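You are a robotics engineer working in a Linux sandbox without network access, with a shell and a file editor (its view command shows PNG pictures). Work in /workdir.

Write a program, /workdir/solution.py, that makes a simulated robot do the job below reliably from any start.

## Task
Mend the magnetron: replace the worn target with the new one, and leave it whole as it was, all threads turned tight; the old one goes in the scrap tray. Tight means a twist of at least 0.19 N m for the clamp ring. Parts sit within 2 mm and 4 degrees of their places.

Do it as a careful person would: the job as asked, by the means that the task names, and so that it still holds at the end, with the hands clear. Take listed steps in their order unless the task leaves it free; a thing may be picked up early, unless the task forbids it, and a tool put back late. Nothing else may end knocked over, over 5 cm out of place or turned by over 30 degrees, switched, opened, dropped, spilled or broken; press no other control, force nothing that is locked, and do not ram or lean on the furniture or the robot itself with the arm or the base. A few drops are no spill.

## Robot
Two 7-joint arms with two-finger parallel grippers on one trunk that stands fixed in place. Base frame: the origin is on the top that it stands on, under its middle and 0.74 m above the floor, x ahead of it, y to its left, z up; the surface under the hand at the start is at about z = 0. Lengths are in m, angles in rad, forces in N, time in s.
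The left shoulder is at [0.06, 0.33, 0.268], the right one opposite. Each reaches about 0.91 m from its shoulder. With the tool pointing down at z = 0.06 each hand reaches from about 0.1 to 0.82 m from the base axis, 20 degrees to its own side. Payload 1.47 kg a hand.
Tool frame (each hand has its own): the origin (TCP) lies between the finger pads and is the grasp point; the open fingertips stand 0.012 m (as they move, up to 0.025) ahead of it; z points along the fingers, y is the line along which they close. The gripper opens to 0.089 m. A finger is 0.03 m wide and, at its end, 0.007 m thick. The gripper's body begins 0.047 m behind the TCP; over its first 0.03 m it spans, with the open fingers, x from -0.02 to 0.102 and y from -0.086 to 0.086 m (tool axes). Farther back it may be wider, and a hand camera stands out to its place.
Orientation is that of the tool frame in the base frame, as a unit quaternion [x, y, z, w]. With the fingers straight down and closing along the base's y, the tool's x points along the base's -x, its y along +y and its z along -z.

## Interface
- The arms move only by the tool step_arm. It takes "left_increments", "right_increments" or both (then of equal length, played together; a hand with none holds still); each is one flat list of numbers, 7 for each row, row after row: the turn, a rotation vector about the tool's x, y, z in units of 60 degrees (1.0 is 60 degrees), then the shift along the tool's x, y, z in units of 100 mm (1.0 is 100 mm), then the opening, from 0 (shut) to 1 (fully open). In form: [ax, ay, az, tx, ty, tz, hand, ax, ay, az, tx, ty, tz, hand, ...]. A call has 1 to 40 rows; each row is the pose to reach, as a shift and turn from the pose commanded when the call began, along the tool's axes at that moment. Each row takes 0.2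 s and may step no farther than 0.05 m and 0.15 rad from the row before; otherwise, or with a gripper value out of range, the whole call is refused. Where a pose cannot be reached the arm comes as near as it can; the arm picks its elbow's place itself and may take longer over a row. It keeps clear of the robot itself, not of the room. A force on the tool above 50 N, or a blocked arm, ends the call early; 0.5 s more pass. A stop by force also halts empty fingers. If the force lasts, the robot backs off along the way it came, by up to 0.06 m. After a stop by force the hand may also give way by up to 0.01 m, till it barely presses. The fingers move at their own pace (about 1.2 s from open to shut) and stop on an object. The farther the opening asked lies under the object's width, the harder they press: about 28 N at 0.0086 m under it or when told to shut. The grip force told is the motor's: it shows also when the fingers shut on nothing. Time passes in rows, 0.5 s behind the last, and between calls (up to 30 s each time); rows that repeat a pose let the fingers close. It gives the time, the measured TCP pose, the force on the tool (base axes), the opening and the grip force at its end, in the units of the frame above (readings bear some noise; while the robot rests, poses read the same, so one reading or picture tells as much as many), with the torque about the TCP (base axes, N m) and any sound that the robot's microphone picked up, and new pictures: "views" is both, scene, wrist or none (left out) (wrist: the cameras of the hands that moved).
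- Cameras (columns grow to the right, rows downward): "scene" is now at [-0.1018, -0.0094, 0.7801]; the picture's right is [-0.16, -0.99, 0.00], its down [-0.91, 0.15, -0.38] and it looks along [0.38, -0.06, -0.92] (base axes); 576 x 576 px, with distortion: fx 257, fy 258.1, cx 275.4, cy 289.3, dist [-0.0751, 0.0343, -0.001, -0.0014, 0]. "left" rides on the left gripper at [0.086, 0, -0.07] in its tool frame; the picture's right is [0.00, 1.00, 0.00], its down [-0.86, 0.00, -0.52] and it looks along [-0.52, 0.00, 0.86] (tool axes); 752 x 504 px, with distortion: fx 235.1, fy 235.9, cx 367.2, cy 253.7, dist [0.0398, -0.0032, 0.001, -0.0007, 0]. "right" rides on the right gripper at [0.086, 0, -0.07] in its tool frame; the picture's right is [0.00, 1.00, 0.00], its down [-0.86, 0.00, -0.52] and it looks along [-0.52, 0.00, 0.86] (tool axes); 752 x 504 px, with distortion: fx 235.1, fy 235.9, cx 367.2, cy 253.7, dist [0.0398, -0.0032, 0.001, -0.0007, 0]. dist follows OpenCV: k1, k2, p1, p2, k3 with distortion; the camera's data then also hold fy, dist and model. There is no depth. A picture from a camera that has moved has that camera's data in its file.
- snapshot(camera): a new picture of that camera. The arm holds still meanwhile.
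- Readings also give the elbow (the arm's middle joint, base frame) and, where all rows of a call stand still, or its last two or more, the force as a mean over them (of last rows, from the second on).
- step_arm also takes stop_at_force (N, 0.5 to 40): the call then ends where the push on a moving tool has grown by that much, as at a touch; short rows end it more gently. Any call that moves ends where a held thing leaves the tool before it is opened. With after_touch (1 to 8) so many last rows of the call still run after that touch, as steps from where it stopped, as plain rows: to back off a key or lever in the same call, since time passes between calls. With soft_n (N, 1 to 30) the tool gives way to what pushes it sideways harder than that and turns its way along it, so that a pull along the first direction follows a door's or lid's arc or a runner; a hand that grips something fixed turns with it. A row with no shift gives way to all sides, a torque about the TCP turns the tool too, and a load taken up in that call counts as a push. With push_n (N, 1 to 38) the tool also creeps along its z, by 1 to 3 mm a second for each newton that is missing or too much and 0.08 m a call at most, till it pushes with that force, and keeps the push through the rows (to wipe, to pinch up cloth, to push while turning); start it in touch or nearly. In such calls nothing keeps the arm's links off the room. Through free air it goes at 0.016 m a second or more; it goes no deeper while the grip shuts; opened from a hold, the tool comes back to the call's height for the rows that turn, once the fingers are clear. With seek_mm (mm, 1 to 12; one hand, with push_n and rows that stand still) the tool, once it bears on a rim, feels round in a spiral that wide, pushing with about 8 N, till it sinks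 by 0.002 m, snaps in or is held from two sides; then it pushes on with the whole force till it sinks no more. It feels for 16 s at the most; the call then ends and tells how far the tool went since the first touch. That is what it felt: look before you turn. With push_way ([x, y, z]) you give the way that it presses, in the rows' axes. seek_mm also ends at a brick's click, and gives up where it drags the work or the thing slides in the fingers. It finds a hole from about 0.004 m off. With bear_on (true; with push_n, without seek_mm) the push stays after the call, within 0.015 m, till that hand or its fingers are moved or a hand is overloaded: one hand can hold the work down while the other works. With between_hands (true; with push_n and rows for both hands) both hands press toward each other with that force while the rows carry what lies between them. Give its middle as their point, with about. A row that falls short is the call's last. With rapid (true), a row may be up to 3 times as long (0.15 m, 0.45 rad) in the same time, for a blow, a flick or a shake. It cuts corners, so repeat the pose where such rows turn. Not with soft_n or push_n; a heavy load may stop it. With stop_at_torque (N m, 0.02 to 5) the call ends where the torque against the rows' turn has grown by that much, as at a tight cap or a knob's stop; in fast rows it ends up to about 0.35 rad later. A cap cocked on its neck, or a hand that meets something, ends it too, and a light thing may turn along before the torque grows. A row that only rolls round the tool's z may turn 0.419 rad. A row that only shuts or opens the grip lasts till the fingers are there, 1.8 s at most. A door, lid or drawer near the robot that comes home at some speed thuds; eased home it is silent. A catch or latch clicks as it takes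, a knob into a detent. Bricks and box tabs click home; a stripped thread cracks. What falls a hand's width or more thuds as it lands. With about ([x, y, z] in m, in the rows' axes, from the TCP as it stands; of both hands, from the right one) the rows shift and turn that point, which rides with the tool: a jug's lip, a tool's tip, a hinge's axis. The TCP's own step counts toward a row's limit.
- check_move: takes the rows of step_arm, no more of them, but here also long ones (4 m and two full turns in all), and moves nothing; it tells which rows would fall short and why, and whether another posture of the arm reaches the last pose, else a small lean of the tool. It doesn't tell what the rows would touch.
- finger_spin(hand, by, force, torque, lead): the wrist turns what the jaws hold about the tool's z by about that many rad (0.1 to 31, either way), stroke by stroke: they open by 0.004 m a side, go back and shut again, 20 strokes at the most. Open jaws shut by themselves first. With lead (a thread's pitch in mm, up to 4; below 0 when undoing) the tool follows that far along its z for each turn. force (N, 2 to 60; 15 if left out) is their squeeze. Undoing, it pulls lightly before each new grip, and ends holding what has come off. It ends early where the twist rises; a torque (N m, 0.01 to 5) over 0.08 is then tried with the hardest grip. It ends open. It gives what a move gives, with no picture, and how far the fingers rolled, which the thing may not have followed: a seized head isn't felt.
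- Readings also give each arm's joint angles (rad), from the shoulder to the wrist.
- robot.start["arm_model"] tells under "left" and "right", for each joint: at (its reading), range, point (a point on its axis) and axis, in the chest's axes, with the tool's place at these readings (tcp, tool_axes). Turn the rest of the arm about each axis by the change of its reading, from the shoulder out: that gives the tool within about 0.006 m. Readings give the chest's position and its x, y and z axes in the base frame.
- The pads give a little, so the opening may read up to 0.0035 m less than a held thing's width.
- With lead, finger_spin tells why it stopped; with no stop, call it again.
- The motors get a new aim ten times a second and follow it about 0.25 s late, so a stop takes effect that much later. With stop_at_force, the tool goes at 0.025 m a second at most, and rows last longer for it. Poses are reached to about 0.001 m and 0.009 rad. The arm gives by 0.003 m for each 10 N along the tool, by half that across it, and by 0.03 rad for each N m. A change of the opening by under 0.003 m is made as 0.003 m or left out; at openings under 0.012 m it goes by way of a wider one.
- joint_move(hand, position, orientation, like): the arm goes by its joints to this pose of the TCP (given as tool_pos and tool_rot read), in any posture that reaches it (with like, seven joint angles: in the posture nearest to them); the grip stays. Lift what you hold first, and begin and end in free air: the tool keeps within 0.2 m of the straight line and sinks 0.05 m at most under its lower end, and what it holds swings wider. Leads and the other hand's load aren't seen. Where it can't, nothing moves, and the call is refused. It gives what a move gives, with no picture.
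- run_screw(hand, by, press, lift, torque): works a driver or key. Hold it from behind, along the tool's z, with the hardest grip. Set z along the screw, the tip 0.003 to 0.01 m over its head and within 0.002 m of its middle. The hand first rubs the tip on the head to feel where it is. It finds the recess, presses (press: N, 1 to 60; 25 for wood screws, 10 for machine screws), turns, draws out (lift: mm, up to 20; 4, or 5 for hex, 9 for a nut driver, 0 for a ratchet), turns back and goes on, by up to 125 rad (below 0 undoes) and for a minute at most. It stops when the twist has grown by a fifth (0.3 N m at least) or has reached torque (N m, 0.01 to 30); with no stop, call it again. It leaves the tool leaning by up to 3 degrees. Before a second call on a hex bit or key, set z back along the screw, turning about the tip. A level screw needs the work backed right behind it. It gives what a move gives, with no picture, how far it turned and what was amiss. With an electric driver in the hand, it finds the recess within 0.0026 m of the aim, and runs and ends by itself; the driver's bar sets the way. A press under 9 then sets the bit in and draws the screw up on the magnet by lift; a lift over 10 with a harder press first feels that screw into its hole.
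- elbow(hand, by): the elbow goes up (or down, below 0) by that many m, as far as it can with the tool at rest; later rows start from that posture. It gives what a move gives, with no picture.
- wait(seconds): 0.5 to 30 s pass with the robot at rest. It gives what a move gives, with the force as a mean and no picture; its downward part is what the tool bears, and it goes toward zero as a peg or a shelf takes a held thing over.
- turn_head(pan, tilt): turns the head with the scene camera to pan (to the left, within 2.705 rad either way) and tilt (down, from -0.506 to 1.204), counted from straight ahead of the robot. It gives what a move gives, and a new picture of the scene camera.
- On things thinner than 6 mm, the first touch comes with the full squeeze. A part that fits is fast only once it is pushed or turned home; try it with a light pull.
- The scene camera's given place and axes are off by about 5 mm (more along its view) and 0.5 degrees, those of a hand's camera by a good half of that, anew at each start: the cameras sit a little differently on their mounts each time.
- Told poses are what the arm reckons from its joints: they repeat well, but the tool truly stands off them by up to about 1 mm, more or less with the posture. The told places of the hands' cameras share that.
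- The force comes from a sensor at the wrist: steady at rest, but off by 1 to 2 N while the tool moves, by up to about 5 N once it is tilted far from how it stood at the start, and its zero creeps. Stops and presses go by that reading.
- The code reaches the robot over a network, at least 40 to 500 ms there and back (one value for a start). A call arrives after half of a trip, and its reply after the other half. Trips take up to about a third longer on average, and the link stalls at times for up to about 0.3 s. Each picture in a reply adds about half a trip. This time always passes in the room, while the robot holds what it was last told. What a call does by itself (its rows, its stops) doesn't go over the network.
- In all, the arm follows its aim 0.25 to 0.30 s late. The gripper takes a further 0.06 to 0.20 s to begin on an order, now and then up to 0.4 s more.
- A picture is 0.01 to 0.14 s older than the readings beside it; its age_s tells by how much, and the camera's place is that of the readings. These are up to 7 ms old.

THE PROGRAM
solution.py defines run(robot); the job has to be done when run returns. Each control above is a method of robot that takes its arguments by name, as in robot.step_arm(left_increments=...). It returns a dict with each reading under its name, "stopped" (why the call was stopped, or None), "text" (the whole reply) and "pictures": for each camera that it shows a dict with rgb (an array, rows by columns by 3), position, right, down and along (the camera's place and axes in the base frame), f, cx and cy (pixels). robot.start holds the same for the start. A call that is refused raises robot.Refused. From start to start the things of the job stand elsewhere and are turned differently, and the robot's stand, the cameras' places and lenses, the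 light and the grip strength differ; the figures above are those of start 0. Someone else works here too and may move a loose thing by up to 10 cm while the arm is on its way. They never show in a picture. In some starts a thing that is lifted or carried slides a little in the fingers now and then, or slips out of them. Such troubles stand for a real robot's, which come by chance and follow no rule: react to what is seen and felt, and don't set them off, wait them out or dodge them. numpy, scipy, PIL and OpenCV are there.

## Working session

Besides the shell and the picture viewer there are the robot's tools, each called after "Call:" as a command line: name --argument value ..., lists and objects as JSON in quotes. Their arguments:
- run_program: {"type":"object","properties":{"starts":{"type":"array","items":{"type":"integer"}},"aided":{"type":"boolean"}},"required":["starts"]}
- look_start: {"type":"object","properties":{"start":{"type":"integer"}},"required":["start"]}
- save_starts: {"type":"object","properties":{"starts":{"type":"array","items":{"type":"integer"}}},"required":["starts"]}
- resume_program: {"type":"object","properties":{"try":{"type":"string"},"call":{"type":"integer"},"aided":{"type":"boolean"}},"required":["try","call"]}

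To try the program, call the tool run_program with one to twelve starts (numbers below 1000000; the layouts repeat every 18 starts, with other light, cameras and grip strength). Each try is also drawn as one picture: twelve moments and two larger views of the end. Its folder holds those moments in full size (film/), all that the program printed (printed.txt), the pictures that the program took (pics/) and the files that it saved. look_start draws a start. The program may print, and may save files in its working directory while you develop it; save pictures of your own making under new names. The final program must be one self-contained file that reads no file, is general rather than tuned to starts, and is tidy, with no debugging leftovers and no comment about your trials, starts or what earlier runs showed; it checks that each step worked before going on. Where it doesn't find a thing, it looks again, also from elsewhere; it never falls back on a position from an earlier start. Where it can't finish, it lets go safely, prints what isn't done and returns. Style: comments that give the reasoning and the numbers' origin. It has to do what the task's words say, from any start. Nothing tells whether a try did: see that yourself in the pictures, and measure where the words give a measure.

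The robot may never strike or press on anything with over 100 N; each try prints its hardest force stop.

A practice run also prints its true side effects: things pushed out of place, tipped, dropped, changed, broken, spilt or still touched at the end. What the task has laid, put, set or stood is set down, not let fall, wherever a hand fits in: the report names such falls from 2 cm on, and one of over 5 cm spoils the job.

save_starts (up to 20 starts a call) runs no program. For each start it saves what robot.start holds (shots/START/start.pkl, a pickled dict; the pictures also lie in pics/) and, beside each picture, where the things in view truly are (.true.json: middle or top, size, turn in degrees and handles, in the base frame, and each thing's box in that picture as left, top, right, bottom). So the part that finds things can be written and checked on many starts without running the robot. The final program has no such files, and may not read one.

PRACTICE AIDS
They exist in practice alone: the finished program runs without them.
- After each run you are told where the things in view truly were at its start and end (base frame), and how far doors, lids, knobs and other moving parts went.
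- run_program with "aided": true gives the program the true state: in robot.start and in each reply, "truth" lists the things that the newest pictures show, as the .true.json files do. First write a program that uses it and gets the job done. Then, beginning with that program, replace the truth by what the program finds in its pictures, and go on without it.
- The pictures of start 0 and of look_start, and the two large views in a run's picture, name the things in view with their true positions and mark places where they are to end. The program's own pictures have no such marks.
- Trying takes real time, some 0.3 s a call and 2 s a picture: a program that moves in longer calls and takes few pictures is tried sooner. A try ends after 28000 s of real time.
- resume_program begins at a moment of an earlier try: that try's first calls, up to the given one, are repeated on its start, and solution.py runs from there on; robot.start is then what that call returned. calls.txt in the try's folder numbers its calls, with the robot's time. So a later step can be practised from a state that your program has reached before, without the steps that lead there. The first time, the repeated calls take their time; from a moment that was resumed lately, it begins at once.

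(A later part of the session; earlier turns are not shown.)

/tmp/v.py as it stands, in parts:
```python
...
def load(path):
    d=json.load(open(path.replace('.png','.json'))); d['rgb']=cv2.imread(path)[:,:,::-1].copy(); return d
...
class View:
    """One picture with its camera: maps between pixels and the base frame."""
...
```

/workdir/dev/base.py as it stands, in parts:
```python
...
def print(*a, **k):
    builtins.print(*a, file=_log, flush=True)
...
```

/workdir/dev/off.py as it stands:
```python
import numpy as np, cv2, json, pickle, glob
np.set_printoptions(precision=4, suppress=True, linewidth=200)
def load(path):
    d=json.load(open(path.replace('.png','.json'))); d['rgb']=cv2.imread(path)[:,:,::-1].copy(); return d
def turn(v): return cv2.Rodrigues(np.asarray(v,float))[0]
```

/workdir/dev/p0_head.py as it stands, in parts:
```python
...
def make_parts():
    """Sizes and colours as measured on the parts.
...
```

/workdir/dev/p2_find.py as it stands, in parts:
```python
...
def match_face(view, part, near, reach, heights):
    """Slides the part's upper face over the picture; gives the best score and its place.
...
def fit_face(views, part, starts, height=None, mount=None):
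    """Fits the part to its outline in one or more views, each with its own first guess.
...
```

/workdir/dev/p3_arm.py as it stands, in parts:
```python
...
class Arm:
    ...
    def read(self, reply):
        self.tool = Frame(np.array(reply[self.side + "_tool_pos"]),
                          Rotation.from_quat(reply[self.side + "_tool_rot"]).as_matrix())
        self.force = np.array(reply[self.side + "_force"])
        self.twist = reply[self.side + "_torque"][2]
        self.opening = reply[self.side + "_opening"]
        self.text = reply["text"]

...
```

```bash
        """Sets the held part down at the first of these places that is in reach."""
        arm, part = self.arm, self.arm.held
        for place in places:
            low = self.plan(part, place, lean)
            if low is not None:
                break
        else:
            raise Trouble("no place for the %s is in reach" % part.name)
        self.go(raised(low, HOVER))
        # A part may have slid down in the fingers; any touch from 15 mm up is something in the way.
        arm.travel(raised(low, 0.015), step=0.005, stop_at_force=4)
        if not arm.touch(0.025, 1.0):
            raise Trouble("the %s found no ground" % part.name)
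        part.place, part.mounted = level(arm.tool.place + arm.tool.axes @ arm.hold, place[2]), False
        arm.spread(2 * part.radius + 0.014)
        arm.travel(raised(low, HOVER), step=0.015)
        self.sight(part)

    def set_aside(self, arms=None, lean=0.0):
        part = self.arm.held
        self.put(self.room.free_spots(part, arms or [self.main], self.room.cathode), lean)

    def tray_spots(self):
        """Places in the tray: its middle, or a little off where that is too near to a base."""
        tray = self.room.tray
        return [tray.place + tray.axes @ [x, y, self.worn.height] for x, y in ((0, 0), (0.005, 0.018), (0.005, -0.018))]

    def shuttle(self, part, places):
        """Carries a loose part to one of the places, with whichever arm and lean reach both."""
        for arm in sorted(self.arms, key=lambda arm: arm is not self.arm):
            for lean in LEANS:
                # Upright, a hand gets from 0.18 to 0.72 m from its base; a lean brings it nearer.
                def within(place):
                    return 0.17 - 0.2 * lean < apart(place, arm.base) < 0.74
                near = [place for place in places(arm) if within(place)]
                if near and within(part.place):
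                    self.use(arm)
                    if (self.plan(part, part.place, lean) is not None
                            and any(self.plan(part, place, lean) is not None for place in near)):
                        self.pick(part, lean)
                        return lean
        raise Trouble("neither arm reaches the %s" % part.name)

    def fetch(self, part):
        """Gets a loose part into the main hand, upright; from an awkward place by way of the bench."""
        def spots(arm):
            return self.room.free_spots(part, [arm, self.main], self.room.cathode)

        self.use(self.main)
        if apart(part.place, self.main.base) > 0.74 or self.plan(part, part.place, 0.0) is None:
            lean = self.shuttle(part, spots)
            self.put(spots(self.arm), lean)
            self.use(self.main)
        self.pick(part)

    # ------------------------------------------------------------ work at the magnetron

    def at_seat(self, part, yaw=None):
        """The pose for gripping a part on the magnetron."""
        return pose_for(self.room.seat(part), self.yaws[1] if yaw is None else yaw, 0.0, hold_on(part, 0.0))

    def go_over(self, pose):
        self.use(self.main)
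        self.go(raised(pose, TRAVEL - pose[2]))

    def feel_shield(self):
        """Sets the fingertips on the shield's 10 mm wide top and gives its height."""
        arm, opening = self.main, 0.041
        top = pose_for(self.room.seat(self.shield), self.yaws[1], 0.0, fingertips(opening) * UP)
        arm.travel(raised(top, 0.025))
        arm.spread(opening)
        arm.settle(raised(top, 0.012), 0.001)
        if not arm.touch(0.018):
            raise Lost(self.shield, "is not on the magnetron")
        return arm.tool.place[2] - fingertips(opening)

    def calibrate(self):
        """Finds the magnetron's axis and the main camera's mounting error, from the shield's top."""
        self.use(self.main)
        arm, shield = self.main, self.shield
        for yaw in arm.yaws(shield.place):
            self.yaws = [yaw] * 3
            way = self.room.way(arm.pose, np.r_[shield.place[:2], TRAVEL, yaw, 0.0], OPEN, None)
            if way and arm.reaches(way + [self.at_seat(shield)]):
                break
        else:
            raise Trouble("the magnetron is out of reach")
        arm.travel(*way)
        fit = self.measure(shield, arm.look(), shield.place, 0.025, 0.0)
        if fit is None:
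            raise Lost(shield, "is not where it seemed to be")
        self.room.cathode = level(fit.place, 0.0)
        # The stroke grows to either side in steps of 15 degrees, up to 120 in all.
        ends = [yaw, yaw]
        for _ in range(8):
            for side, by in enumerate(np.radians([-15, 15])):
                wider = ends[side] + by
                if ends[1] - ends[0] < 2.0 and arm.reaches([self.at_seat(shield, wider + by / 3)]):
                    ends[side] = wider
        self.yaws = [ends[0], np.mean(ends), ends[1]]
        views = []
        for yaw, z in ((self.yaws[1], TRAVEL), (ends[0], 0.16), (ends[1], 0.16), (self.yaws[1], 0.16)):
            arm.travel(np.r_[fit.place[:2], z, yaw, 0.0], still=1)
            views.append(arm.look())
        starts = [match_face(view, shield, fit.place, 0.008, [shield.seat])[1] for view in views]
        for feel in (False, True):
            height = self.feel_shield() if feel else shield.seat
            fit = fit_face(views, shield, starts, height, np.zeros(6))
            log("calibrated", mm(fit.place), np.degrees(fit.axis[:2]), fit.share, mm(fit.mount[:3]), np.degrees(fit.mount[3:]), np.degrees(self.yaws))  #DBG
            if fit.share < 0.4:
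                raise Trouble("the shield's top is not seen clearly")
            self.room.cathode = fit.place - shield.seat * UP
        arm.mount = fit.mount
        arm.travel(raised(arm.pose, 0.015))

    def reach_for(self, part, yaw=None):
        """Puts the open fingers round a part on the magnetron."""
        arm, low = self.main, self.at_seat(part, yaw)
        self.go_over(low)
        arm.spread(2 * part.radius + 0.016)
        arm.settle(raised(low, part.height - part.tips + 0.008), 0.001)
        arm.travel(low, step=0.004, stop_at_force=5)
        arm.settle(low)
        arm.hold = hold_on(part, 0.0)

    def lift_off(self, part):
        """Draws the gripped part straight up off the magnetron."""
        arm = self.main
        arm.move(raised(arm.pose, 0.016), step=0.002)
        arm.travel(raised(arm.pose, TRAVEL - arm.pose[2]), step=0.012)
        part.mounted = False

    def take_off_shield(self):
        if self.shield.mounted:
            self.reach_for(self.shield)
            self.main.grip(self.shield)
            self.gauge()  #DBG
            self.lift_off(self.shield)
            self.set_aside()

    def take_off_ring(self):
        """Unscrews the right-hand thread stroke by stroke, with a light pull after each."""
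        arm, ring = self.main, self.ring
        if not ring.mounted:
            return
        first, _, last = self.yaws
        self.reach_for(ring, first)
        start, rise = arm.pose, PITCH * (last - first) / (2 * np.pi)
        self.ring_top = self.ring_top or self.measure(ring, arm.look(), self.room.seat(ring), 0.006, 0.003)
        # Twice the thread's 3 turns, in case the fingers slip.
        for stroke in range(int(12 * np.pi / (last - first))):
            start[2] = self.room.seat(ring)[2] + arm.hold[2] + min(stroke * rise, 3 * PITCH)
            arm.travel(start)
            arm.grip(ring)
            arm.move(start + [0, 0, 0.0016, last - first, 0])
            if not arm.move(raised(arm.pose, 0.008), step=0.001, stop_at_force=4):
                break
            arm.spread(2 * ring.radius + 0.012)
        else:
            raise Trouble("the clamp ring doesn't come loose")
        log("ring free after", stroke + 1)  #DBG
        self.gauge()  #DBG
        self.lift_off(ring)
        self.set_aside()

    def scrap_worn_target(self):
        worn, lean = self.worn, 0.0
        if worn.mounted:
            self.reach_for(worn)
            self.main.grip(worn)
            self.lift_off(worn)
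            if not any(0.17 < apart(spot, self.main.base) < 0.72 and self.plan(worn, spot, 0.0) is not None
                       for spot in self.tray_spots()):
                self.set_aside(self.arms)
        if not self.arm.held:
            if self.room.in_tray(worn.place, worn.radius - 0.004):
                return
            lean = self.shuttle(worn, lambda arm: self.tray_spots())
        self.put(self.tray_spots(), lean)
        self.find_tray([self.arm.look()], self.room.tray.place, 0.12)
        if not self.room.in_tray(worn.place, worn.radius - 0.004):
            raise Trouble("the worn target is not in the tray")

    def offer(self, part, rim, seated):
        """Lowers the held part onto the magnetron, trying round the axis till it goes in.

        Off the axis it bears at the height "rim" above its seat; seated() tells whether it is in.
        """
        arm = self.main
        self.go_over(self.at_seat(part))
        arm.travel(raised(self.at_seat(part), rim + 0.018))
        lean = self.gauge()
        log("   lean", lean and np.degrees(lean))  #DBG
        low = pose_for(self.room.seat(part), self.yaws[1], 0.0, arm.hold)
        # The fits have 1 mm of play or less, and the hand is placed about as well.
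        for offset in [0 * UP, *circle(6) * 0.001, *circle(8) * 0.002]:
            arm.settle(raised(low + np.r_[offset, 0, 0], rim + 0.004), 0.0004)
            arm.touch(rim + 0.008)
            gap = arm.tool.place[2] - low[2]
            log("   offered", mm(offset), "at", mm(arm.tool.place - low[:3]), true(part))  #DBG
            if seated(gap):
                part.place, part.mounted = self.room.seat(part), True
                return
            arm.move(raised(arm.pose, rim + 0.006 - gap))
        raise Trouble("the %s doesn't go onto its seat" % part.name)

    def held_all_round(self):
        """Whether the pocket's wall stops the target on all four sides."""
        arm, middle, pushes = self.main, self.main.pose, []
        for way in circle(4):
            arm.move(middle + np.r_[0.003 * way, 0, 0], step=0.001, still=1)
            pushes.append(-arm.force @ way)
        arm.move(middle, step=0.001)
        log("   pushes", np.round(pushes, 1))  #DBG
        return min(pushes[0] + pushes[2], pushes[1] + pushes[3]) > 5

    def fit_new_target(self):
        arm, new = self.main, self.new
        self.fetch(new)
        self.offer(new, 0.002, lambda gap: self.held_all_round())
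        arm.spread(2 * new.radius + 0.014)
        arm.travel(raised(arm.pose, 0.012))
        fit = self.measure(new, arm.look(), self.room.seat(new), 0.008, 0.003)
        log("   target off by", fit and mm(fit.place - self.room.seat(new)))  #DBG

    def fit_ring(self):
        arm, ring = self.main, self.ring
        first, middle, last = self.yaws
        self.fetch(ring)
        self.offer(ring, 0.007, lambda gap: gap < 0.005)
        turned = 0.0
        for _ in range(int(12 * np.pi / (last - first))):
            arm.spread(2 * ring.radius + 0.012)
            start = raised(self.at_seat(ring, last), max(3 * PITCH - PITCH * turned / (2 * np.pi), 0.0))
            arm.settle(start, 0.001)
            arm.grip(ring)
            stopped = arm.move(raised(start, -0.0016), start + [0, 0, -0.002, first - last, 0], stop_at_torque=0.15)
            turned += last - arm.pose[3]
            log("   turned", np.degrees(turned), true(ring))  #DBG
            if stopped:
                break
        else:
            raise Trouble("the clamp ring doesn't get tight")
        arm.spread(2 * ring.radius + 0.012)
        arm.settle(self.at_seat(ring, last), 0.001)
        free = arm.twist
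        arm.grip(ring)
        while arm.twist - free < TIGHT:
            if arm.pose[3] < first:
                raise Trouble("the clamp ring doesn't get tight")
            arm.move(arm.pose - [0, 0, 0, 0.05, 0], still=1)
        arm.spread(2 * ring.radius + 0.016)
        arm.settle(self.at_seat(ring, first))
        fit = self.measure(ring, arm.look(), self.room.seat(ring), 0.006, 0.003)
        log("   ring off by", mm(fit.place - self.ring_top.place))  #DBG
        arm.travel(raised(arm.pose, TRAVEL - arm.pose[2]))

    def fit_shield(self):
        arm, shield = self.main, self.shield
        self.fetch(shield)
        self.offer(shield, 0.045, lambda gap: gap < 0.006)
        arm.spread(2 * shield.radius + 0.016)
        arm.travel(raised(arm.pose, 0.045), step=0.015)
        top = self.feel_shield()
        log("   shield proud by", mm(top - self.room.seat(shield)[2]))  #DBG
        while "heard" not in arm.text and arm.force[2] < 40:
            arm.move(raised(arm.pose, -0.001), still=1)
        arm.move(raised(arm.pose, 0.03), step=0.005)
        top = self.feel_shield()
        log("   shield proud by", mm(top - self.room.seat(shield)[2]))  #DBG
        arm.travel(raised(arm.pose, 0.04))

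    # ------------------------------------------------------------ the order of work

    def attempt(self, step):
        """Runs a step, and again after putting right what went wrong."""
        for tries_left in range(4, -1, -1):
            log("==", step.__name__)  #DBG
            try:
                return step()
            except (Trouble, self.robot.Refused) as trouble:
                log("!! TROUBLE", repr(trouble), true())  #DBG
                if not tries_left or not self.arm:
                    raise
                self.let_go()
                if isinstance(trouble, Lost):
                    self.search(trouble.part)

    def let_go(self):
        """Frees the hand: it backs up, and sets down what it holds."""
        arm = self.arm
        if not arm.held:
            arm.spread(max(arm.opening, arm.jaws) + 0.012)
        arm.move(raised(arm.pose, np.clip(TRAVEL - arm.pose[2], 0.0, 0.09)), step=0.012)
        if arm.held:
            self.set_aside([arm, self.main], arm.pose[4])


def run(robot):
    debug(robot)  #DBG
    job = Job(robot)
    steps = [(job.survey, "finding the parts"),
             (job.calibrate, "measuring the magnetron"),
             (job.take_off_shield, "taking the shield off"),
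             (job.take_off_ring, "unscrewing the clamp ring"),
             (job.scrap_worn_target, "scrapping the worn target"),
             (job.fit_new_target, "fitting the new target"),
             (job.fit_ring, "tightening the clamp ring"),
             (job.fit_shield, "pressing the shield home")]
    try:
        while steps:
            job.attempt(steps[0][0])
            steps.pop(0)
        job.withdraw()
    except (Trouble, robot.Refused) as trouble:
        print("Stopped: %s. Not done: %s." % (trouble, ", ".join(name for _, name in steps)))
EOF
python3 - <<'EOF'
s=open('/workdir/dev/p0_head.py').read()
s=s.replace('''    """The part is not in the fingers, or not where it was thought to be."""
''','''    """The part is not in the fingers, or not where it was thought to be."""

    def __init__(self, part, how):
        super().__init__("the %s %s" % (part.name, how))
        self.part = part
''')
s=s.replace("return np.linalg.norm((np.asarray(a) - b)[..., :2], axis=-1)","return np.linalg.norm(np.asarray(a)[..., :2] - np.asarray(b)[..., :2], axis=-1)")
s=s.replace("    axis: np.ndarray = field(default_factory=UP.copy)\n","").replace("import dataclass, field","import dataclass")
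open('/workdir/dev/p0_head.py','w').write(s)
EOF
cat > dev/dbg.py <<'EOF'
np.set_printoptions(precision=4, suppress=True, linewidth=250)
_log = open('log.txt', 'w'); _truth = {}; _calls = [0]
def log(*a): print(*a, file=_log, flush=True)
def mm(v): return (np.asarray(v)*1000).round(1)
_names = {'shield': 'ground shield', 'ring': 'clamp ring'}
def true(part=None):
    if part is None: return [true(n) for n in ('ground shield', 'clamp ring', 'worn target', 'new target')]
    n = getattr(part, 'name', part); t = _truth.get(_names.get(n, n))
    return t and 'TRUE@%d %s %s yaw %s tilt %s' % (t['call'], n, t['centre'], t['yaw'], t.get('tilt'))
def debug(robot):
    def wrap(name):
        f = getattr(robot, name)
        def g(*a, **k):
            r = f(*a, **k); _calls[0] += 1
            for t in r.get('truth', []): _truth[t['name']] = dict(t, call=_calls[0])
            if name in ('snapshot', 'turn_head'): log('      #%d' % _calls[0], name, k)
            return r
        setattr(robot, name, g)
    for n in ('step_arm', 'snapshot', 'check_move', 'joint_move', 'turn_head', 'wait'): wrap(n)
def show(s, r, opt):
    extra = [l[:230] for l in r['text'].split('\n') if not l.startswith(('left_', 'right_', 'chest', 'head', 'clock', 'left joints', 'right joints', 'truth'))]
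    A = s.tool.axes
    log('      #%d t=%.1f' % (_calls[0], r['clock']), s.side[0], mm(s.tool.place), 'e', mm(s.tool.place-s.pose[:3]), 'yaw %.0f' % np.degrees(np.arctan2(A[0, 1], -A[1, 1])), 'tilt', np.degrees(A[:2, 2]).round(1), 'F', s.force, 'Tz', s.twist, 'op', s.opening, r[s.side+'_gripper_force'], opt or '', *extra)


EOF
cat > dev/build.py <<'EOF'
import sys,re
parts=[open('/workdir/dev/%s.py'%n).read() for n in ('p0_head','p1_view','p2_find','p3_arm','p4_job')]
if len(sys.argv)>1 and sys.argv[1]=='final':
    s=''.join(l for l in ''.join(parts).splitlines(True) if not l.rstrip().endswith('#DBG'))
else:
    s=parts[0]+open('/workdir/dev/dbg.py').read()+''.join(parts[1:])
compile(s,'solution.py','exec')
open('/workdir/solution.py','w').write(s)
EOF
python3 dev/build.py && wc -l solution.py
```

```text
1133 solution.py
```

Call:
run_program --starts '[0]' --aided true

```text
start 0: the program ran to its end; ended at 781 s after 445 calls; force stops 0; side effects: none; picture: runs/012_start0/film.png
truly, at the start (base frame, m): new target middle [0.273, -0.216, 0.023], turned -113.0 degrees; clamp ring middle [0.15, -0.1, 0.121], turned -90.0 degrees; ground shield middle [0.15, -0.1, 0.11], turned -90.0 degrees; worn target middle [0.15, -0.1, 0.123], turned -90.0 degrees; scrap top [0.19, 0.14, 0.004], turned -90.0 degrees; target rest middle [0.27, -0.215, 0.009], turned -113.0 degrees; leaflet middle [0.487, -0.003, 0.133], turned -85.0 degrees; scrap tray middle [0.19, 0.14, 0.011], turned -90.0 degrees
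truly, at the end (base frame, m): new target middle [0.15, -0.1, 0.123], turned -117.0 degrees; clamp ring middle [0.15, -0.1, 0.121], turned -36.0 degrees; ground shield middle [0.15, -0.1, 0.11], turned -44.0 degrees; worn target middle [0.193, 0.133, 0.009], turned -68.0 degrees; scrap top [0.19, 0.14, 0.004], turned -90.0 degrees; swab tub middle [0.548, 0.438, 0.069], turned -93.0 degrees; vacuum fitting middle [0.552, 0.344, 0.02], turned -93.0 degrees
```

```bash
cd /workdir && grep -v '^      ' runs/012_start0/log.txt | cut -c1-260; cat runs/012_start0/printed.txt
```

```text
== survey
leaflet 0.9759727478027344 [0.4   0.003 0.   ] 4.0 TRUE@2 leaflet [0.487, -0.003, 0.133] yaw -85.0 tilt 0
   candidate shield [ 0.1525 -0.1036  0.135 ] 0.77 [0.32 0.51 0.47]
   candidate shield [ 0.1515 -0.0988  0.135 ] 0.96 [0.32 0.51 0.48]
   candidate shield [ 0.1512 -0.0937  0.135 ] 0.93 [0.32 0.5  0.48]
found shield (np.float64(1.3085134863853456), array([ 0.1515, -0.0988,  0.135 ])) TRUE@11 shield [0.15, -0.1, 0.11] yaw -90.0 tilt 0
tray 0.9958747625350952 [0.194 0.136 0.   ] 0.0 TRUE@2 scrap tray [0.19, 0.14, 0.011] yaw -90.0 tilt 0
   candidate new target [ 0.2753 -0.2179  0.028 ] 1.0 [ 0.55 -0.28  0.47]
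   candidate new target [ 0.2688 -0.2385  0.01  ] 1.0 [ 0.55 -0.3   0.28]
   candidate new target [ 0.274  -0.2093  0.028 ] 0.92 [ 0.55 -0.28  0.47]
   candidate new target [ 0.2831 -0.2143  0.01  ] 0.92 [ 0.27 -0.28  0.47]
found new target (np.float64(1.0200792312622071), array([ 0.2753, -0.2179,  0.028 ])) TRUE@11 new target [0.273, -0.216, 0.023] yaw -113.0 tilt 0
== calibrate
   measure shield score 0.98 [ 151.5 -104.1  135. ] (array([ 151.5, -104.1,  135. ]), array([-0.2,  0.3]), np.float64(0.86)) TRUE@16 shield [0.15, -0.1, 0.11] yaw -90.0 tilt 0
calibrated [ 149.1 -100.2  135. ] [ 0.4147 -0.8197] 0.6458333333333334 [-1.6 -1.   3.5] [-1.6337  0.1763  0.1113] [-105.  -45.   15.]
calibrated [ 149.2 -100.1  133.5] [ 0.7246 -0.7596] 0.4097222222222222 [-2.2  1.4  4.1] [-0.3474  0.4241  0.1059] [-105.  -45.   15.]
== take_off_shield
   measure shield score 0.77 [148.5 -99.5 134. ] (array([148.1, -99. , 133.5]), array([0.7, 0.2]), np.float64(0.67)) TRUE@50 shield [0.15, -0.1, 0.11] yaw -90.0 tilt 0
   hold [-1.6  1.9 -7.4] nominal [ 0.   0.  -7.9]
!! TROUBLE Lost('the shield slipped out of the fingers') ['TRUE@54 ground shield [0.359, -0.029, 0.025] yaw -91.0 tilt 0', 'TRUE@54 clamp ring [0.15, -0.1, 0.121] yaw -90.0 tilt 0', 'TRUE@54 worn target [0.15, -0.1, 0.123] yaw -90.0 tilt 0', 'TRUE@54 new targe
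   candidate shield [ 0.3589 -0.0311  0.05  ] 0.99 [0.53 0.43]
   candidate shield [ 0.36   -0.0338  0.068 ] 0.89 [0.37 0.43]
   candidate shield [ 0.3633 -0.0223  0.05  ] 0.9 [0.52 0.45]
   candidate shield [ 0.3517 -0.0217  0.068 ] 0.89 [0.37 0.44]
   candidate shield [ 0.3089 -0.0197  0.135 ] 0.74 [-0.42  0.29]
found shield (np.float64(0.9714209198951722), array([ 0.3633, -0.0223,  0.05  ])) TRUE@59 shield [0.359, -0.029, 0.025] yaw -91.0 tilt 0
== take_off_shield
== take_off_ring
   measure ring score 0.95 [149.2 -98.4 128.5] (array([149.8, -97.9, 128. ]), array([ 0.2, -0.4]), np.float64(0.97)) TRUE@67 ring [0.15, -0.1, 0.121] yaw -90.0 tilt 0
ring free after 10
   measure ring score 0.83 [ 145.7 -101.2  141.8] (array([ 144.2, -101.9,  140.8]), array([-0.5,  0.3]), np.float64(0.91)) TRUE@117 ring [0.147, -0.101, 0.134] yaw 27.0 tilt 0
   hold [-5.4  0.8  9.5] nominal [0.  0.  8.5]
   measure ring score 1.00 [295.7 -81.1  15. ] (array([294.8, -81.8,  15. ]), array([ 0.1, -0.5]), np.float64(0.94)) TRUE@128 ring [0.298, -0.081, 0.009] yaw 12.0 tilt 0
== scrap_worn_target
   measure worn target score 0.78 [194.  131.8  14. ] (array([193.2, 132. ,  14. ]), array([-0.7, -0.7]), np.float64(0.72)) TRUE@145 worn target [0.193, 0.133, 0.009] yaw -68.0 tilt 0
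tray 0.8778243660926819 [0.19 0.14 0.  ] 0.0 TRUE@146 scrap tray [0.19, 0.14, 0.011] yaw -90.0 tilt 0
== fit_new_target
   measure new target score 0.73 [ 271.  -216.5   28. ] (array([ 271.1, -216.9,   27.6]), array([ 0.8, -0.2]), np.float64(0.85)) TRUE@151 new target [0.273, -0.216, 0.023] yaw -113.0 tilt 0
   measure new target score 0.91 [ 271.2 -217.    28. ] (array([ 271.5, -216.9,   27.4]), array([ 0.8, -0.2]), np.float64(0.72)) TRUE@153 new target [0.273, -0.216, 0.023] yaw -113.0 tilt 0
   measure new target score 0.72 [ 147.5 -100.8  146.6] (array([ 147.3, -100.4,  145.8]), array([ 2.9, -0.8]), np.float64(0.86)) TRUE@160 new target [0.149, -0.1, 0.142] yaw -113.0 tilt 0
   hold [-1.   2.4 19.3] nominal [ 0.   0.  18.5]
   lean 2.6089538203807416
   offered [0. 0. 0.] at [-0.1 -0.1  0.9] TRUE@167 new target [0.151, -0.1, 0.124] yaw -114.0 tilt 0
   pushes [6.3 4.2 2.5 4.4]
   measure new target score 0.89 [ 151.1 -101.9  129.5] (array([ 149.8, -100.8,  127.3]), array([ 2.6, -0.6]), np.float64(0.88)) TRUE@175 new target [0.15, -0.1, 0.123] yaw -114.0 tilt 0
   target off by [ 0.6 -0.7  0.8]
== fit_ring
   measure ring score 1.00 [293.1 -81.8  12. ] (array([295.3, -81.8,  15.1]), array([-0.2, -0.1]), np.float64(0.9)) TRUE@180 ring [0.298, -0.081, 0.009] yaw 12.0 tilt 0
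   measure ring score 0.99 [295.6 -81.7  18. ] (array([295. , -81.7,  16.5]), array([-0.1,  0.1]), np.float64(0.99)) TRUE@182 ring [0.298, -0.081, 0.009] yaw 12.0 tilt 0
   measure ring score 0.81 [ 147.9 -101.7  153.3] (array([ 147.1, -100.7,  152.1]), array([1.8, 0.1]), np.float64(0.87)) TRUE@189 ring [0.15, -0.102, 0.145] yaw -34.0 tilt 0
   hold [-1.3  1.8  9.7] nominal [0.  0.  8.5]
   lean 1.1906431313396104
   offered [0. 0. 0.] at [-0.6 -0.1  7.3] TRUE@194 ring [0.152, -0.102, 0.129] yaw -34.0 tilt 1
   offered [1. 0. 0.] at [0.4 0.5 7.2] TRUE@206 ring [0.152, -0.102, 0.129] yaw -33.0 tilt 1
   offered [0.5 0.9 0. ] at [0.4 1.  7.2] TRUE@214 ring [0.153, -0.101, 0.129] yaw -34.0 tilt 1
   offered [-0.5  0.9  0. ] at [-0.2  0.4  7.1] TRUE@222 ring [0.152, -0.102, 0.129] yaw -34.0 tilt 1
   offered [-1.  0.  0.] at [-0.5 -0.2  7.1] TRUE@230 ring [0.152, -0.102, 0.129] yaw -34.0 tilt 1
   offered [-0.5 -0.9  0. ] at [-0.7 -0.5  7.2] TRUE@237 ring [0.151, -0.103, 0.129] yaw -33.0 tilt 1
   offered [ 0.5 -0.9  0. ] at [-0.2 -0.2  7.1] TRUE@247 ring [0.152, -0.102, 0.129] yaw -34.0 tilt 2
   offered [2. 0. 0.] at [0.4 0.5 7.1] TRUE@260 ring [0.152, -0.102, 0.129] yaw -34.0 tilt 2
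   offered [1.4 1.4 0. ] at [0.7 1.2 7.2] TRUE@269 ring [0.153, -0.101, 0.129] yaw -34.0 tilt 2
   offered [0. 2. 0.] at [0.8 1.3 7. ] TRUE@277 ring [0.153, -0.101, 0.129] yaw -34.0 tilt 2
   offered [-1.4  1.4  0. ] at [-1.2  1.8  5.5] TRUE@285 ring [0.15, -0.1, 0.128] yaw -34.0 tilt 2
   offered [-2.  0.  0.] at [-2.   0.2  7. ] TRUE@293 ring [0.15, -0.102, 0.129] yaw -33.0 tilt 1
   offered [-1.4 -1.4  0. ] at [-1.8 -0.8  7. ] TRUE@301 ring [0.151, -0.103, 0.129] yaw -34.0 tilt 2
   offered [-0. -2.  0.] at [-0.5 -0.5  7. ] TRUE@311 ring [0.151, -0.103, 0.129] yaw -33.0 tilt 3
   offered [ 1.4 -1.4  0. ] at [ 0.3 -0.7  4.8] TRUE@324 ring [0.152, -0.102, 0.127] yaw -34.0 tilt 9
   turned 119.99999999999997 TRUE@328 ring [0.15, -0.1, 0.124] yaw -150.0 tilt 0
   turned 239.99999999999994 TRUE@332 ring [0.15, -0.1, 0.123] yaw 88.0 tilt 0
   turned 359.9999999999999 TRUE@336 ring [0.15, -0.1, 0.123] yaw -27.0 tilt 0
   turned 479.9999999999999 TRUE@340 ring [0.15, -0.1, 0.123] yaw -146.0 tilt 0
   turned 599.9999999999998 TRUE@344 ring [0.15, -0.1, 0.122] yaw 94.0 tilt 0
   turned 719.9999999999998 TRUE@348 ring [0.15, -0.1, 0.122] yaw -25.0 tilt 0
   turned 839.9999999999998 TRUE@352 ring [0.15, -0.1, 0.122] yaw -140.0 tilt 0
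   turned 959.9999999999998 TRUE@356 ring [0.15, -0.1, 0.121] yaw 100.0 tilt 0
   turned 1079.9999999999995 TRUE@360 ring [0.15, -0.1, 0.121] yaw -22.0 tilt 0
   turned 1086.281287372203 TRUE@364 ring [0.15, -0.1, 0.121] yaw -26.0 tilt 0
   measure ring score 0.92 [150.1 -98.4 128.5] (array([150. , -98.1, 128.3]), array([ 0.2, -0.5]), np.float64(0.96)) TRUE@376 ring [0.15, -0.1, 0.121] yaw -36.0 tilt 0
   ring off by [ 0.3 -0.1  0.2]
== fit_shield
   measure shield score 0.94 [357.5 -28.8  47. ] (array([357.6, -28.8,  48.4]), array([-0.9,  0.7]), np.float64(0.83)) TRUE@382 shield [0.359, -0.029, 0.025] yaw -91.0 tilt 0
   measure shield score 0.92 [357.7 -29.8  50. ] (array([357.9, -28.4,  48.2]), array([-0.1,  0.2]), np.float64(0.79)) TRUE@384 shield [0.359, -0.029, 0.025] yaw -91.0 tilt 0
!! TROUBLE Trouble("the left arm didn't get to its place") ['TRUE@387 ground shield [0.359, -0.029, 0.025] yaw -91.0 tilt 0', 'TRUE@387 clamp ring [0.15, -0.1, 0.121] yaw -36.0 tilt 0', 'TRUE@387 worn target [0.193, 0.133, 0.009] yaw -68.0 tilt 0', 'TRUE@387 n
== fit_shield
   measure shield score 0.93 [357.9 -29.2  47. ] (array([357.7, -28.6,  47.9]), array([-0.6,  0.6]), np.float64(0.84)) TRUE@394 shield [0.359, -0.029, 0.025] yaw -91.0 tilt 0
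   measure shield score 0.93 [357.7 -30.1  50. ] (array([358.1, -28.4,  48.4]), array([-0.2, -0. ]), np.float64(0.76)) TRUE@396 shield [0.359, -0.029, 0.025] yaw -91.0 tilt 0
   measure shield score 0.76 [ 143.8 -100.   193.9] (array([ 144.9, -100.7,  194.9]), array([0.2, 0.3]), np.float64(0.65)) TRUE@404 shield [0.147, -0.101, 0.171] yaw -46.0 tilt 0
   hold [-3.5  2.2 -5.9] nominal [ 0.   0.  -7.9]
   lean -0.07500200451335279
   offered [0. 0. 0.] at [-0.4  0.5  1.9] TRUE@420 shield [0.151, -0.101, 0.112] yaw -46.0 tilt 2
   shield proud by 1.4
   shield proud by 0.2
```

View /workdir/runs/012_start0/film.png

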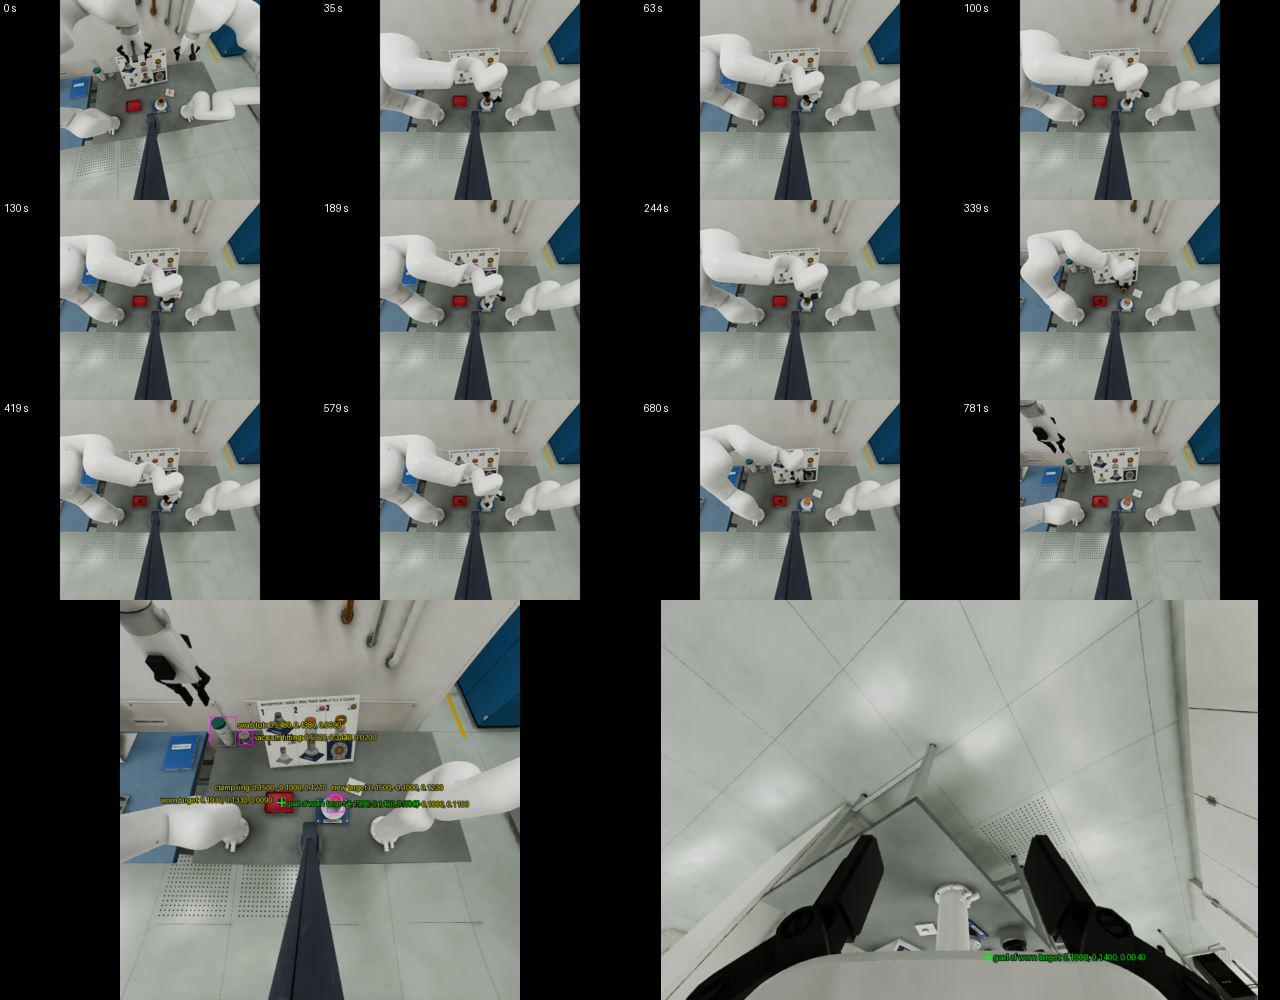

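```bash
cd /workdir && awk '/== calibrate/,/== take_off_ring/' runs/012_start0/log.txt | cut -c1-330; grep -n -B6 -A6 "didn't get to" runs/012_start0/log.txt | cut -c1-330
```

```text
== calibrate
      #12 t=26.9 l [233.1 673.7 384.4] e [0. 0. 0.] yaw 63 tilt [ 0.1 -0.2] F [0.  0.1 0. ] Tz 0.0 op 0.0887 0.0 {'swing': [-1.138, -0.297, 0.024, 1.895, 0.01, 1.545, -0.012]}
      #13 t=30.0 l [365.9 331.1 438.1] e [0. 0. 0.] yaw 0 tilt [0.2 0. ] F [ 0.   0.  -0.1] Tz 0.01 op 0.0887 0.0 {'swing': [-0.005, -0.503, 0.002, 1.901, 0.0, 1.74, 0.0]}
      check [ 0.151 -0.099  0.127 -0.785  0.   ] every row is in reach
      #15 t=33.9 l [147.7 -98.7 210.9] e [-3.8  0.1  0.9] yaw -45 tilt [-0.2  0.2] F [-0.3 -0.1 -0.3] Tz 0.0 op 0.0887 0.1 
      #16 snapshot {'camera': 'left'}
   measure shield score 0.98 [ 151.5 -104.1  135. ] (array([ 151.5, -104.1,  135. ]), array([-0.2,  0.3]), np.float64(0.86)) TRUE@16 shield [0.15, -0.1, 0.11] yaw -90.0 tilt 0
      check [ 0.152 -0.104  0.127 -1.134  0.   ] every row is in reach
      check [ 0.152 -0.104  0.127 -0.436  0.   ] every row is in reach
      check [ 0.152 -0.104  0.127 -1.396  0.   ] every row is in reach
      check [ 0.152 -0.104  0.127 -0.175  0.   ] every row is in reach
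      check [ 0.152 -0.104  0.127 -1.658  0.   ] every row is in reach
      check [ 0.152 -0.104  0.127  0.087  0.   ] every row is in reach
      check [ 0.152 -0.104  0.127 -1.92   0.   ] every row is in reach
      check [ 0.152 -0.104  0.127  0.349  0.   ] every row is in reach
      #25 t=38.4 l [ 149.2 -103.5  210.6] e [-2.3  0.6  0.6] yaw -45 tilt [ 0. -0.] F [ 0.  -0.1 -0.1] Tz 0.0 op 0.0887 0.1 
      #26 snapshot {'camera': 'left'}
      #27 t=41.9 l [ 148.9 -103.5  160.4] e [-2.6  0.6  0.4] yaw -105 tilt [-0.2  0. ] F [-0.1 -0.1 -0.3] Tz 0.0 op 0.0887 0.1 
      #28 snapshot {'camera': 'left'}
      #29 t=46.8 l [ 149.2 -103.3  160.5] e [-2.3  0.8  0.5] yaw 15 tilt [-0.   0.1] F [-0.2 -0.2 -0.1] Tz -0.01 op 0.0887 0.0 
      #30 snapshot {'camera': 'left'}
      #31 t=50.2 l [ 148.8 -103.5  160.2] e [-2.7  0.6  0.2] yaw -45 tilt [-0.1  0.1] F [0. 0. 0.] Tz 0.0 op 0.0887 0.1 
      #32 snapshot {'camera': 'left'}
calibrated [ 149.1 -100.2  135. ] [ 0.4147 -0.8197] 0.6458333333333334 [-1.6 -1.   3.5] [-1.6337  0.1763  0.1113] [-105.  -45.   15.]
      #33 t=52.1 l [145.9 -99.5 185.8] e [-3.2  0.7  1.2] yaw -45 tilt [-0.1  0. ] F [-0.1 -0.1  0. ] Tz 0.0 op 0.0887 0.1 
      #34 t=54.2 l [146.4 -99.6 185.6] e [-2.7  0.6  1. ] yaw -45 tilt [-0.2  0.2] F [-0.1  0.  -0.2] Tz 0.0 op 0.0412 0.1 
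      #35 t=55.2 l [146.3 -99.8 172.6] e [-2.8  0.4  1. ] yaw -45 tilt [-0.2  0.2] F [-0.1 -0.1  0. ] Tz -0.01 op 0.0412 0.1 
      #36 t=56.4 l [149.8 -99.3 171.3] e [ 0.7  0.9 -0.3] yaw -45 tilt [-0.1 -0.3] F [0.3 0.2 0.2] Tz -0.01 op 0.0412 0.0 
      #37 t=57.4 l [ 148.  -101.2  171.4] e [-1.1 -1.  -0.2] yaw -45 tilt [ 0.1 -0. ] F [ 0.   0.  -0.3] Tz 0.01 op 0.0412 0.1 
      #38 t=58.5 l [149.6 -99.8 172.2] e [0.5 0.4 0.6] yaw -45 tilt [ 0.1 -0. ] F [-0.2 -0.1 -0.1] Tz 0.0 op 0.0412 0.0 
      #39 t=62.5 l [ 149.9 -100.1  158.1] e [0.8 0.1 4.5] yaw -45 tilt [ 0.1 -0. ] F [-0.1  0.1  0.4] Tz 0.0 op 0.0412 0.0 {'stop_at_force': 3} stopped in row 16 (left hand): the force on the tool changed by as much as was asked; the commanded pose now lies on the row's line, as far along as the tool got
      #40 t=63.9 l [ 150.  -100.2  158.1] e [ 0.1 -0.1  0.7] yaw -45 tilt [ 0.1 -0. ] F [-0.3  0.8  2.5] Tz 0.0 op 0.0412 0.0 
calibrated [ 149.2 -100.1  133.5] [ 0.7246 -0.7596] 0.4097222222222222 [-2.2  1.4  4.1] [-0.3474  0.4241  0.1059] [-105.  -45.   15.]
      #41 t=65.2 l [ 149.7 -100.1  172.4] e [-0.2  0.   0. ] yaw -45 tilt [ 0.1 -0. ] F [-0.1 -0.2  0.3] Tz 0.0 op 0.0412 0.0 
== take_off_shield
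      #42 t=66.3 l [148.9 -99.5 210.2] e [-0.3  0.6  0.2] yaw -45 tilt [ 0.2 -0.2] F [-0.1 -0.1 -0.1] Tz 0.0 op 0.0412 0.0 
      #43 t=68.1 l [ 149.  -100.   210.1] e [-0.2  0.1  0.1] yaw -45 tilt [0.2 0.4] F [ 0.  -0.1 -0.1] Tz 0.0 op 0.0739 0.0 
      #44 t=69.3 l [ 148.3 -100.2  163.8] e [-0.9 -0.1  0.2] yaw -45 tilt [-0.1  0.1] F [-0.1 -0.3 -0.2] Tz 0.0 op 0.0739 0.0 
      #45 t=72.2 l [149.4 -99.6 125.8] e [0.2 0.5 0.2] yaw -45 tilt [0.  0.1] F [-0.1 -0.2  0. ] Tz 0.01 op 0.0739 0.1 {'stop_at_force': 5}
      #46 t=73.2 l [149.5 -99.8 126.1] e [0.3 0.3 0.5] yaw -45 tilt [0.  0.1] F [-0.1 -0.2  0.1] Tz 0.0 op 0.0739 0.1 
      #47 t=74.3 l [149.3 -99.9 124.7] e [ 0.1  0.2 -0.9] yaw -45 tilt [0.  0.1] F [-0.2 -0.1 -0.1] Tz 0.01 op 0.0739 0.1 
      #48 t=75.4 l [149.3 -99.8 125.9] e [0.1 0.3 0.3] yaw -45 tilt [0.  0.1] F [-0.1 -0.1 -0.1] Tz 0.0 op 0.0739 0.0 
      #49 t=77.5 l [150.6 -98.7 126.1] e [1.4 1.4 0.5] yaw -44 tilt [0.  0.4] F [3.  1.4 0.7] Tz -0.04 op 0.058 27.7 
      #50 snapshot {'camera': 'left'}
   measure shield score 0.77 [148.5 -99.5 134. ] (array([148.1, -99. , 133.5]), array([0.7, 0.2]), np.float64(0.67)) TRUE@50 shield [0.15, -0.1, 0.11] yaw -90.0 tilt 0
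   hold [-1.6  1.9 -7.4] nominal [ 0.   0.  -7.9]
      #51 t=80.8 l [148.6 -99.4 140.7] e [-0.6  0.7 -0.9] yaw -44 tilt [-0.2  0.2] F [ 0.7  2.2 -3.8] Tz 0.05 op 0.058 27.2  heard: pop
      #52 t=82.9 l [ 149.1 -100.5  210.6] e [-0.1 -0.4  0.6] yaw -44 tilt [-0.1 -0.1] F [ 0.  -0.1 -2.3] Tz 0.0 op 0.058 27.6 
      check [ 0.32  -0.08   0.042 -0.785  0.   ] every row is in reach
      #54 t=85.5 l [319.5 -79.1 102.4] e [-0.5  0.9  0.3] yaw -45 tilt [-0.1  0.3] F [-0.3 -0.2  0.1] Tz 0.0 op 0.0409 1.5  heard: thud stopped in row 7 (left hand): the held thing left the tool; the commanded pose is now the measured one
!! TROUBLE Lost('the shield slipped out of the fingers') ['TRUE@54 ground shield [0.359, -0.029, 0.025] yaw -91.0 tilt 0', 'TRUE@54 clamp ring [0.15, -0.1, 0.121] yaw -90.0 tilt 0', 'TRUE@54 worn target [0.15, -0.1, 0.123] yaw -90.0 tilt 0', 'TRUE@54 new target [0.273, -0.216, 0.023] yaw -113.0 tilt 0']
      #55 t=87.3 l [319.6 -79.2 102.2] e [ 0.1 -0.1 -0.2] yaw -45 tilt [-0.2  0.2] F [ 0.  -0.3  0. ] Tz 0.0 op 0.0531 0.0 
      #56 t=89.7 l [319.2 -78.7 191.7] e [-0.3  0.4 -0.7] yaw -45 tilt [-0.1  0.3] F [ 0.1 -0.3  0. ] Tz 0.0 op 0.0531 0.0 
      #57 t=92.0 l [300.3 -78.5 299.2] e [ 0.3  0.6 -0.8] yaw 0 tilt [ 0.  -0.1] F [ 0.  -0.1  0. ] Tz 0.0 op 0.0531 0.2 
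      #58 snapshot {'camera': 'left'}
      #59 turn_head {'pan': 0.0, 'tilt': 1.2}
   candidate shield [ 0.3589 -0.0311  0.05  ] 0.99 [0.53 0.43]
   candidate shield [ 0.36   -0.0338  0.068 ] 0.89 [0.37 0.43]
   candidate shield [ 0.3633 -0.0223  0.05  ] 0.9 [0.52 0.45]
   candidate shield [ 0.3517 -0.0217  0.068 ] 0.89 [0.37 0.44]
   candidate shield [ 0.3089 -0.0197  0.135 ] 0.74 [-0.42  0.29]
found shield (np.float64(0.9714209198951722), array([ 0.3633, -0.0223,  0.05  ])) TRUE@59 shield [0.359, -0.029, 0.025] yaw -91.0 tilt 0
== take_off_shield
== take_off_ring
464-      #383 t=683.6 l [357.7 -28.7  80.8] e [0.  1.1 0.7] yaw -90 tilt [-0.2 -0.2] F [-0.1  0.2 -0.6] Tz 0.0 op 0.0783 0.1 {'stop_at_force': 6}
465-      #384 snapshot {'camera': 'left'}
466-   measure shield score 0.92 [357.7 -29.8  50. ] (array([357.9, -28.4,  48.2]), array([-0.1,  0.2]), np.float64(0.79)) TRUE@384 shield [0.359, -0.029, 0.025] yaw -91.0 tilt 0
467-      #385 t=685.3 l [357.6 -28.8  80.8] e [-0.3  1.1  0.7] yaw -90 tilt [-0.2 -0.2] F [-0.2  0.2 -0.5] Tz 0.0 op 0.0783 0.0 
468-      #386 t=686.3 l [357.5 -29.7  79.8] e [-0.4  0.2 -0.3] yaw -90 tilt [0.2 0.2] F [ 0.   0.3 -0.6] Tz 0.0 op 0.0783 0.0 
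469-      #387 t=689.3 l [357.8 -29.2  46.1] e [-0.1  0.7  4. ] yaw -90 tilt [0.2 0.2] F [ 0.1  0.2 -0.8] Tz 0.0 op 0.0783 0.0 {'stop_at_force': 5} stopped in row 10 (left hand): the force on the tool changed by as much as was asked; the commanded pose now lies on the row's line, as far along as the tool got
470:!! TROUBLE Trouble("the left arm didn't get to its place") ['TRUE@387 ground shield [0.359, -0.029, 0.025] yaw -91.0 tilt 0', 'TRUE@387 clamp ring [0.15, -0.1, 0.121] yaw -36.0 tilt 0', 'TRUE@387 worn target [0.193, 0.133, 0.009] yaw -68.0 tilt 0', 'TRUE@387 new target [0.15, -0.1, 0.123] yaw -117.0 tilt 0']
471-      #388 t=690.6 l [358.1 -29.6  46.6] e [ 0.3 -0.4  0.5] yaw -90 tilt [-0.1  0.2] F [-0.8  0.1  0.3] Tz 0.0 op 0.0884 0.0 
472-      #389 t=693.0 l [357.9 -29.6 136.2] e [ 0.1 -0.4  0.1] yaw -90 tilt [-0.2  0.2] F [ 0.1  0.2 -0.5] Tz 0.0 op 0.0884 0.1 
473-== fit_shield
474-      check [ 0.358 -0.03   0.042 -1.571  0.   ] every row is in reach
475-      check [ 0.358 -0.03   0.042 -1.571  0.   ] every row is in reach
476-      #392 t=694.8 l [357.8 -30.4 102.2] e [-0.1 -0.5  0.1] yaw -90 tilt [-0.1 -0.2] F [-0.2  0.2 -0.7] Tz 0.0 op 0.0884 0.0 
```

```bash
cd /workdir && ls runs/012_start0/pics | head -80 | tr '\n' ' '; cat dev/p0_head.py dev/off.py dev/p1_view.py dev/p2_find.py > /tmp/v.py; cat > /tmp/t2.py <<'EOF'
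exec(open('/tmp/v.py').read())
shield,ring,worn,new=make_parts()
C=np.array([[0,1,0],[-0.857,0,-0.515],[-0.515,0,0.857]]).T
def tool(pic):
    A=np.array([pic['right'],pic['down'],pic['along']]).T
    R=A@C.T
    return np.array(pic['position'])-R@[0.086,0,-0.07],R
fs=sorted(glob.glob('runs/012_start0/pics/*_left.png'))
for f in fs[2:8]:
    pic=load(f); tp,R=tool(pic)
    for mount in (np.zeros(6),np.r_[-0.0022,0.0014,0.0041,np.radians([-0.35,0.42,0.1])]):
        v=View(pic,mount); p=np.array([0.15,-0.1,0.135])
        s,pl=match_face(v,shield,p,0.01,p[2]+np.array([-0.004,0,0.004])); fit=fit_face([v],shield,[pl])
        print(f[-12:],(tp*1000).round(1),(fit.place*1000).round(1),np.degrees(fit.axis[:2]).round(1),'%.2f'%fit.share,((fit.place-tp)@R*1000).round(1),pic['age_s'])
EOF
python3 /tmp/t2.py
```

```text
000_left.json 000_left.png 000_right.json 000_right.png 000_scene.json 000_scene.png 005_left.json 005_left.png 010_right.json 010_right.png 014_scene.json 014_scene.png 020_left.json 020_left.png 031_left.json 031_left.png 034_left.json 034_left.png 036_left.json 036_left.png 039_left.json 039_left.png 061_left.json 061_left.png 071_left.json 071_left.png 072_scene.json 072_scene.png 082_left.json 082_left.png 144_left.json 144_left.png 157_left.json 157_left.png 176_left.json 176_left.png 177_left.json 177_left.png 182_left.json 182_left.png 184_left.json 184_left.png 192_left.json 192_left.png 208_left.json 208_left.png 214_left.json 214_left.png 216_left.json 216_left.png 223_left.json 223_left.png 422_left.json 422_left.png 429_left.json 429_left.png 431_left.json 431_left.png 441_left.json 441_left.png 443_left.json 443_left.png 451_left.json 451_left.png 020_left.png [146.7 -99.6 210.1] [ 151.  -103.7  133.7] [ 0.8 -0.5] 0.88 [ 6.1 -0.2 76.4] 0.042
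020_left.png [146.7 -99.6 210.1] [ 148.8 -100.   131.5] [ 1.3 -0.4] 0.85 [ 2.  -1.2 78.6] 0.042
031_left.png [ 147.6 -104.9  210.1] [ 151.1 -103.   133.2] [1.4 0.5] 0.84 [ 1.3 -3.9 76.9] 0.025
031_left.png [ 147.6 -104.9  210.1] [148.8 -99.5 131.2] [0.9 0.5] 0.83 [-2.8 -4.7 78.9] 0.025
034_left.png [ 146.9 -105.   159.8] [ 147.1 -102.9  135.3] [0.2 0.1] 0.78 [-2.   0.4 24.4] 0.027
034_left.png [ 146.9 -105.   159.8] [ 149.1 -100.3  133.4] [-0.2 -1.6] 0.76 [-5.  -0.9 26.4] 0.027
036_left.png [ 147.2 -104.5  159.7] [ 152.8 -100.5  136. ] [-1.2 -0.2] 0.69 [ 6.5 -2.4 23.7] 0.021
036_left.png [ 147.2 -104.5  159.7] [ 148.7 -100.2  133.5] [-0.6  0.1] 0.69 [ 2.6 -3.7 26.2] 0.021
039_left.png [ 147.  -104.8  159.6] [ 150.9 -103.6  136. ] [-0.2  0.5] 0.77 [ 2.  -3.6 23.5] 0.036
039_left.png [ 147.  -104.8  159.6] [149.1 -99.9 133.8] [0.2 0.4] 0.72 [-1.9 -5.  25.8] 0.036
061_left.png [ 149.  -100.2  125.4] [ 149.6 -102.6  135.8] [ 0.1 -0.1] 0.67 [  2.    1.3 -10.4] 0.047
061_left.png [ 149.  -100.2  125.4] [148.2 -99.  133.7] [ 0.5 -0.1] 0.68 [-1.5 -0.3 -8.3] 0.047
```

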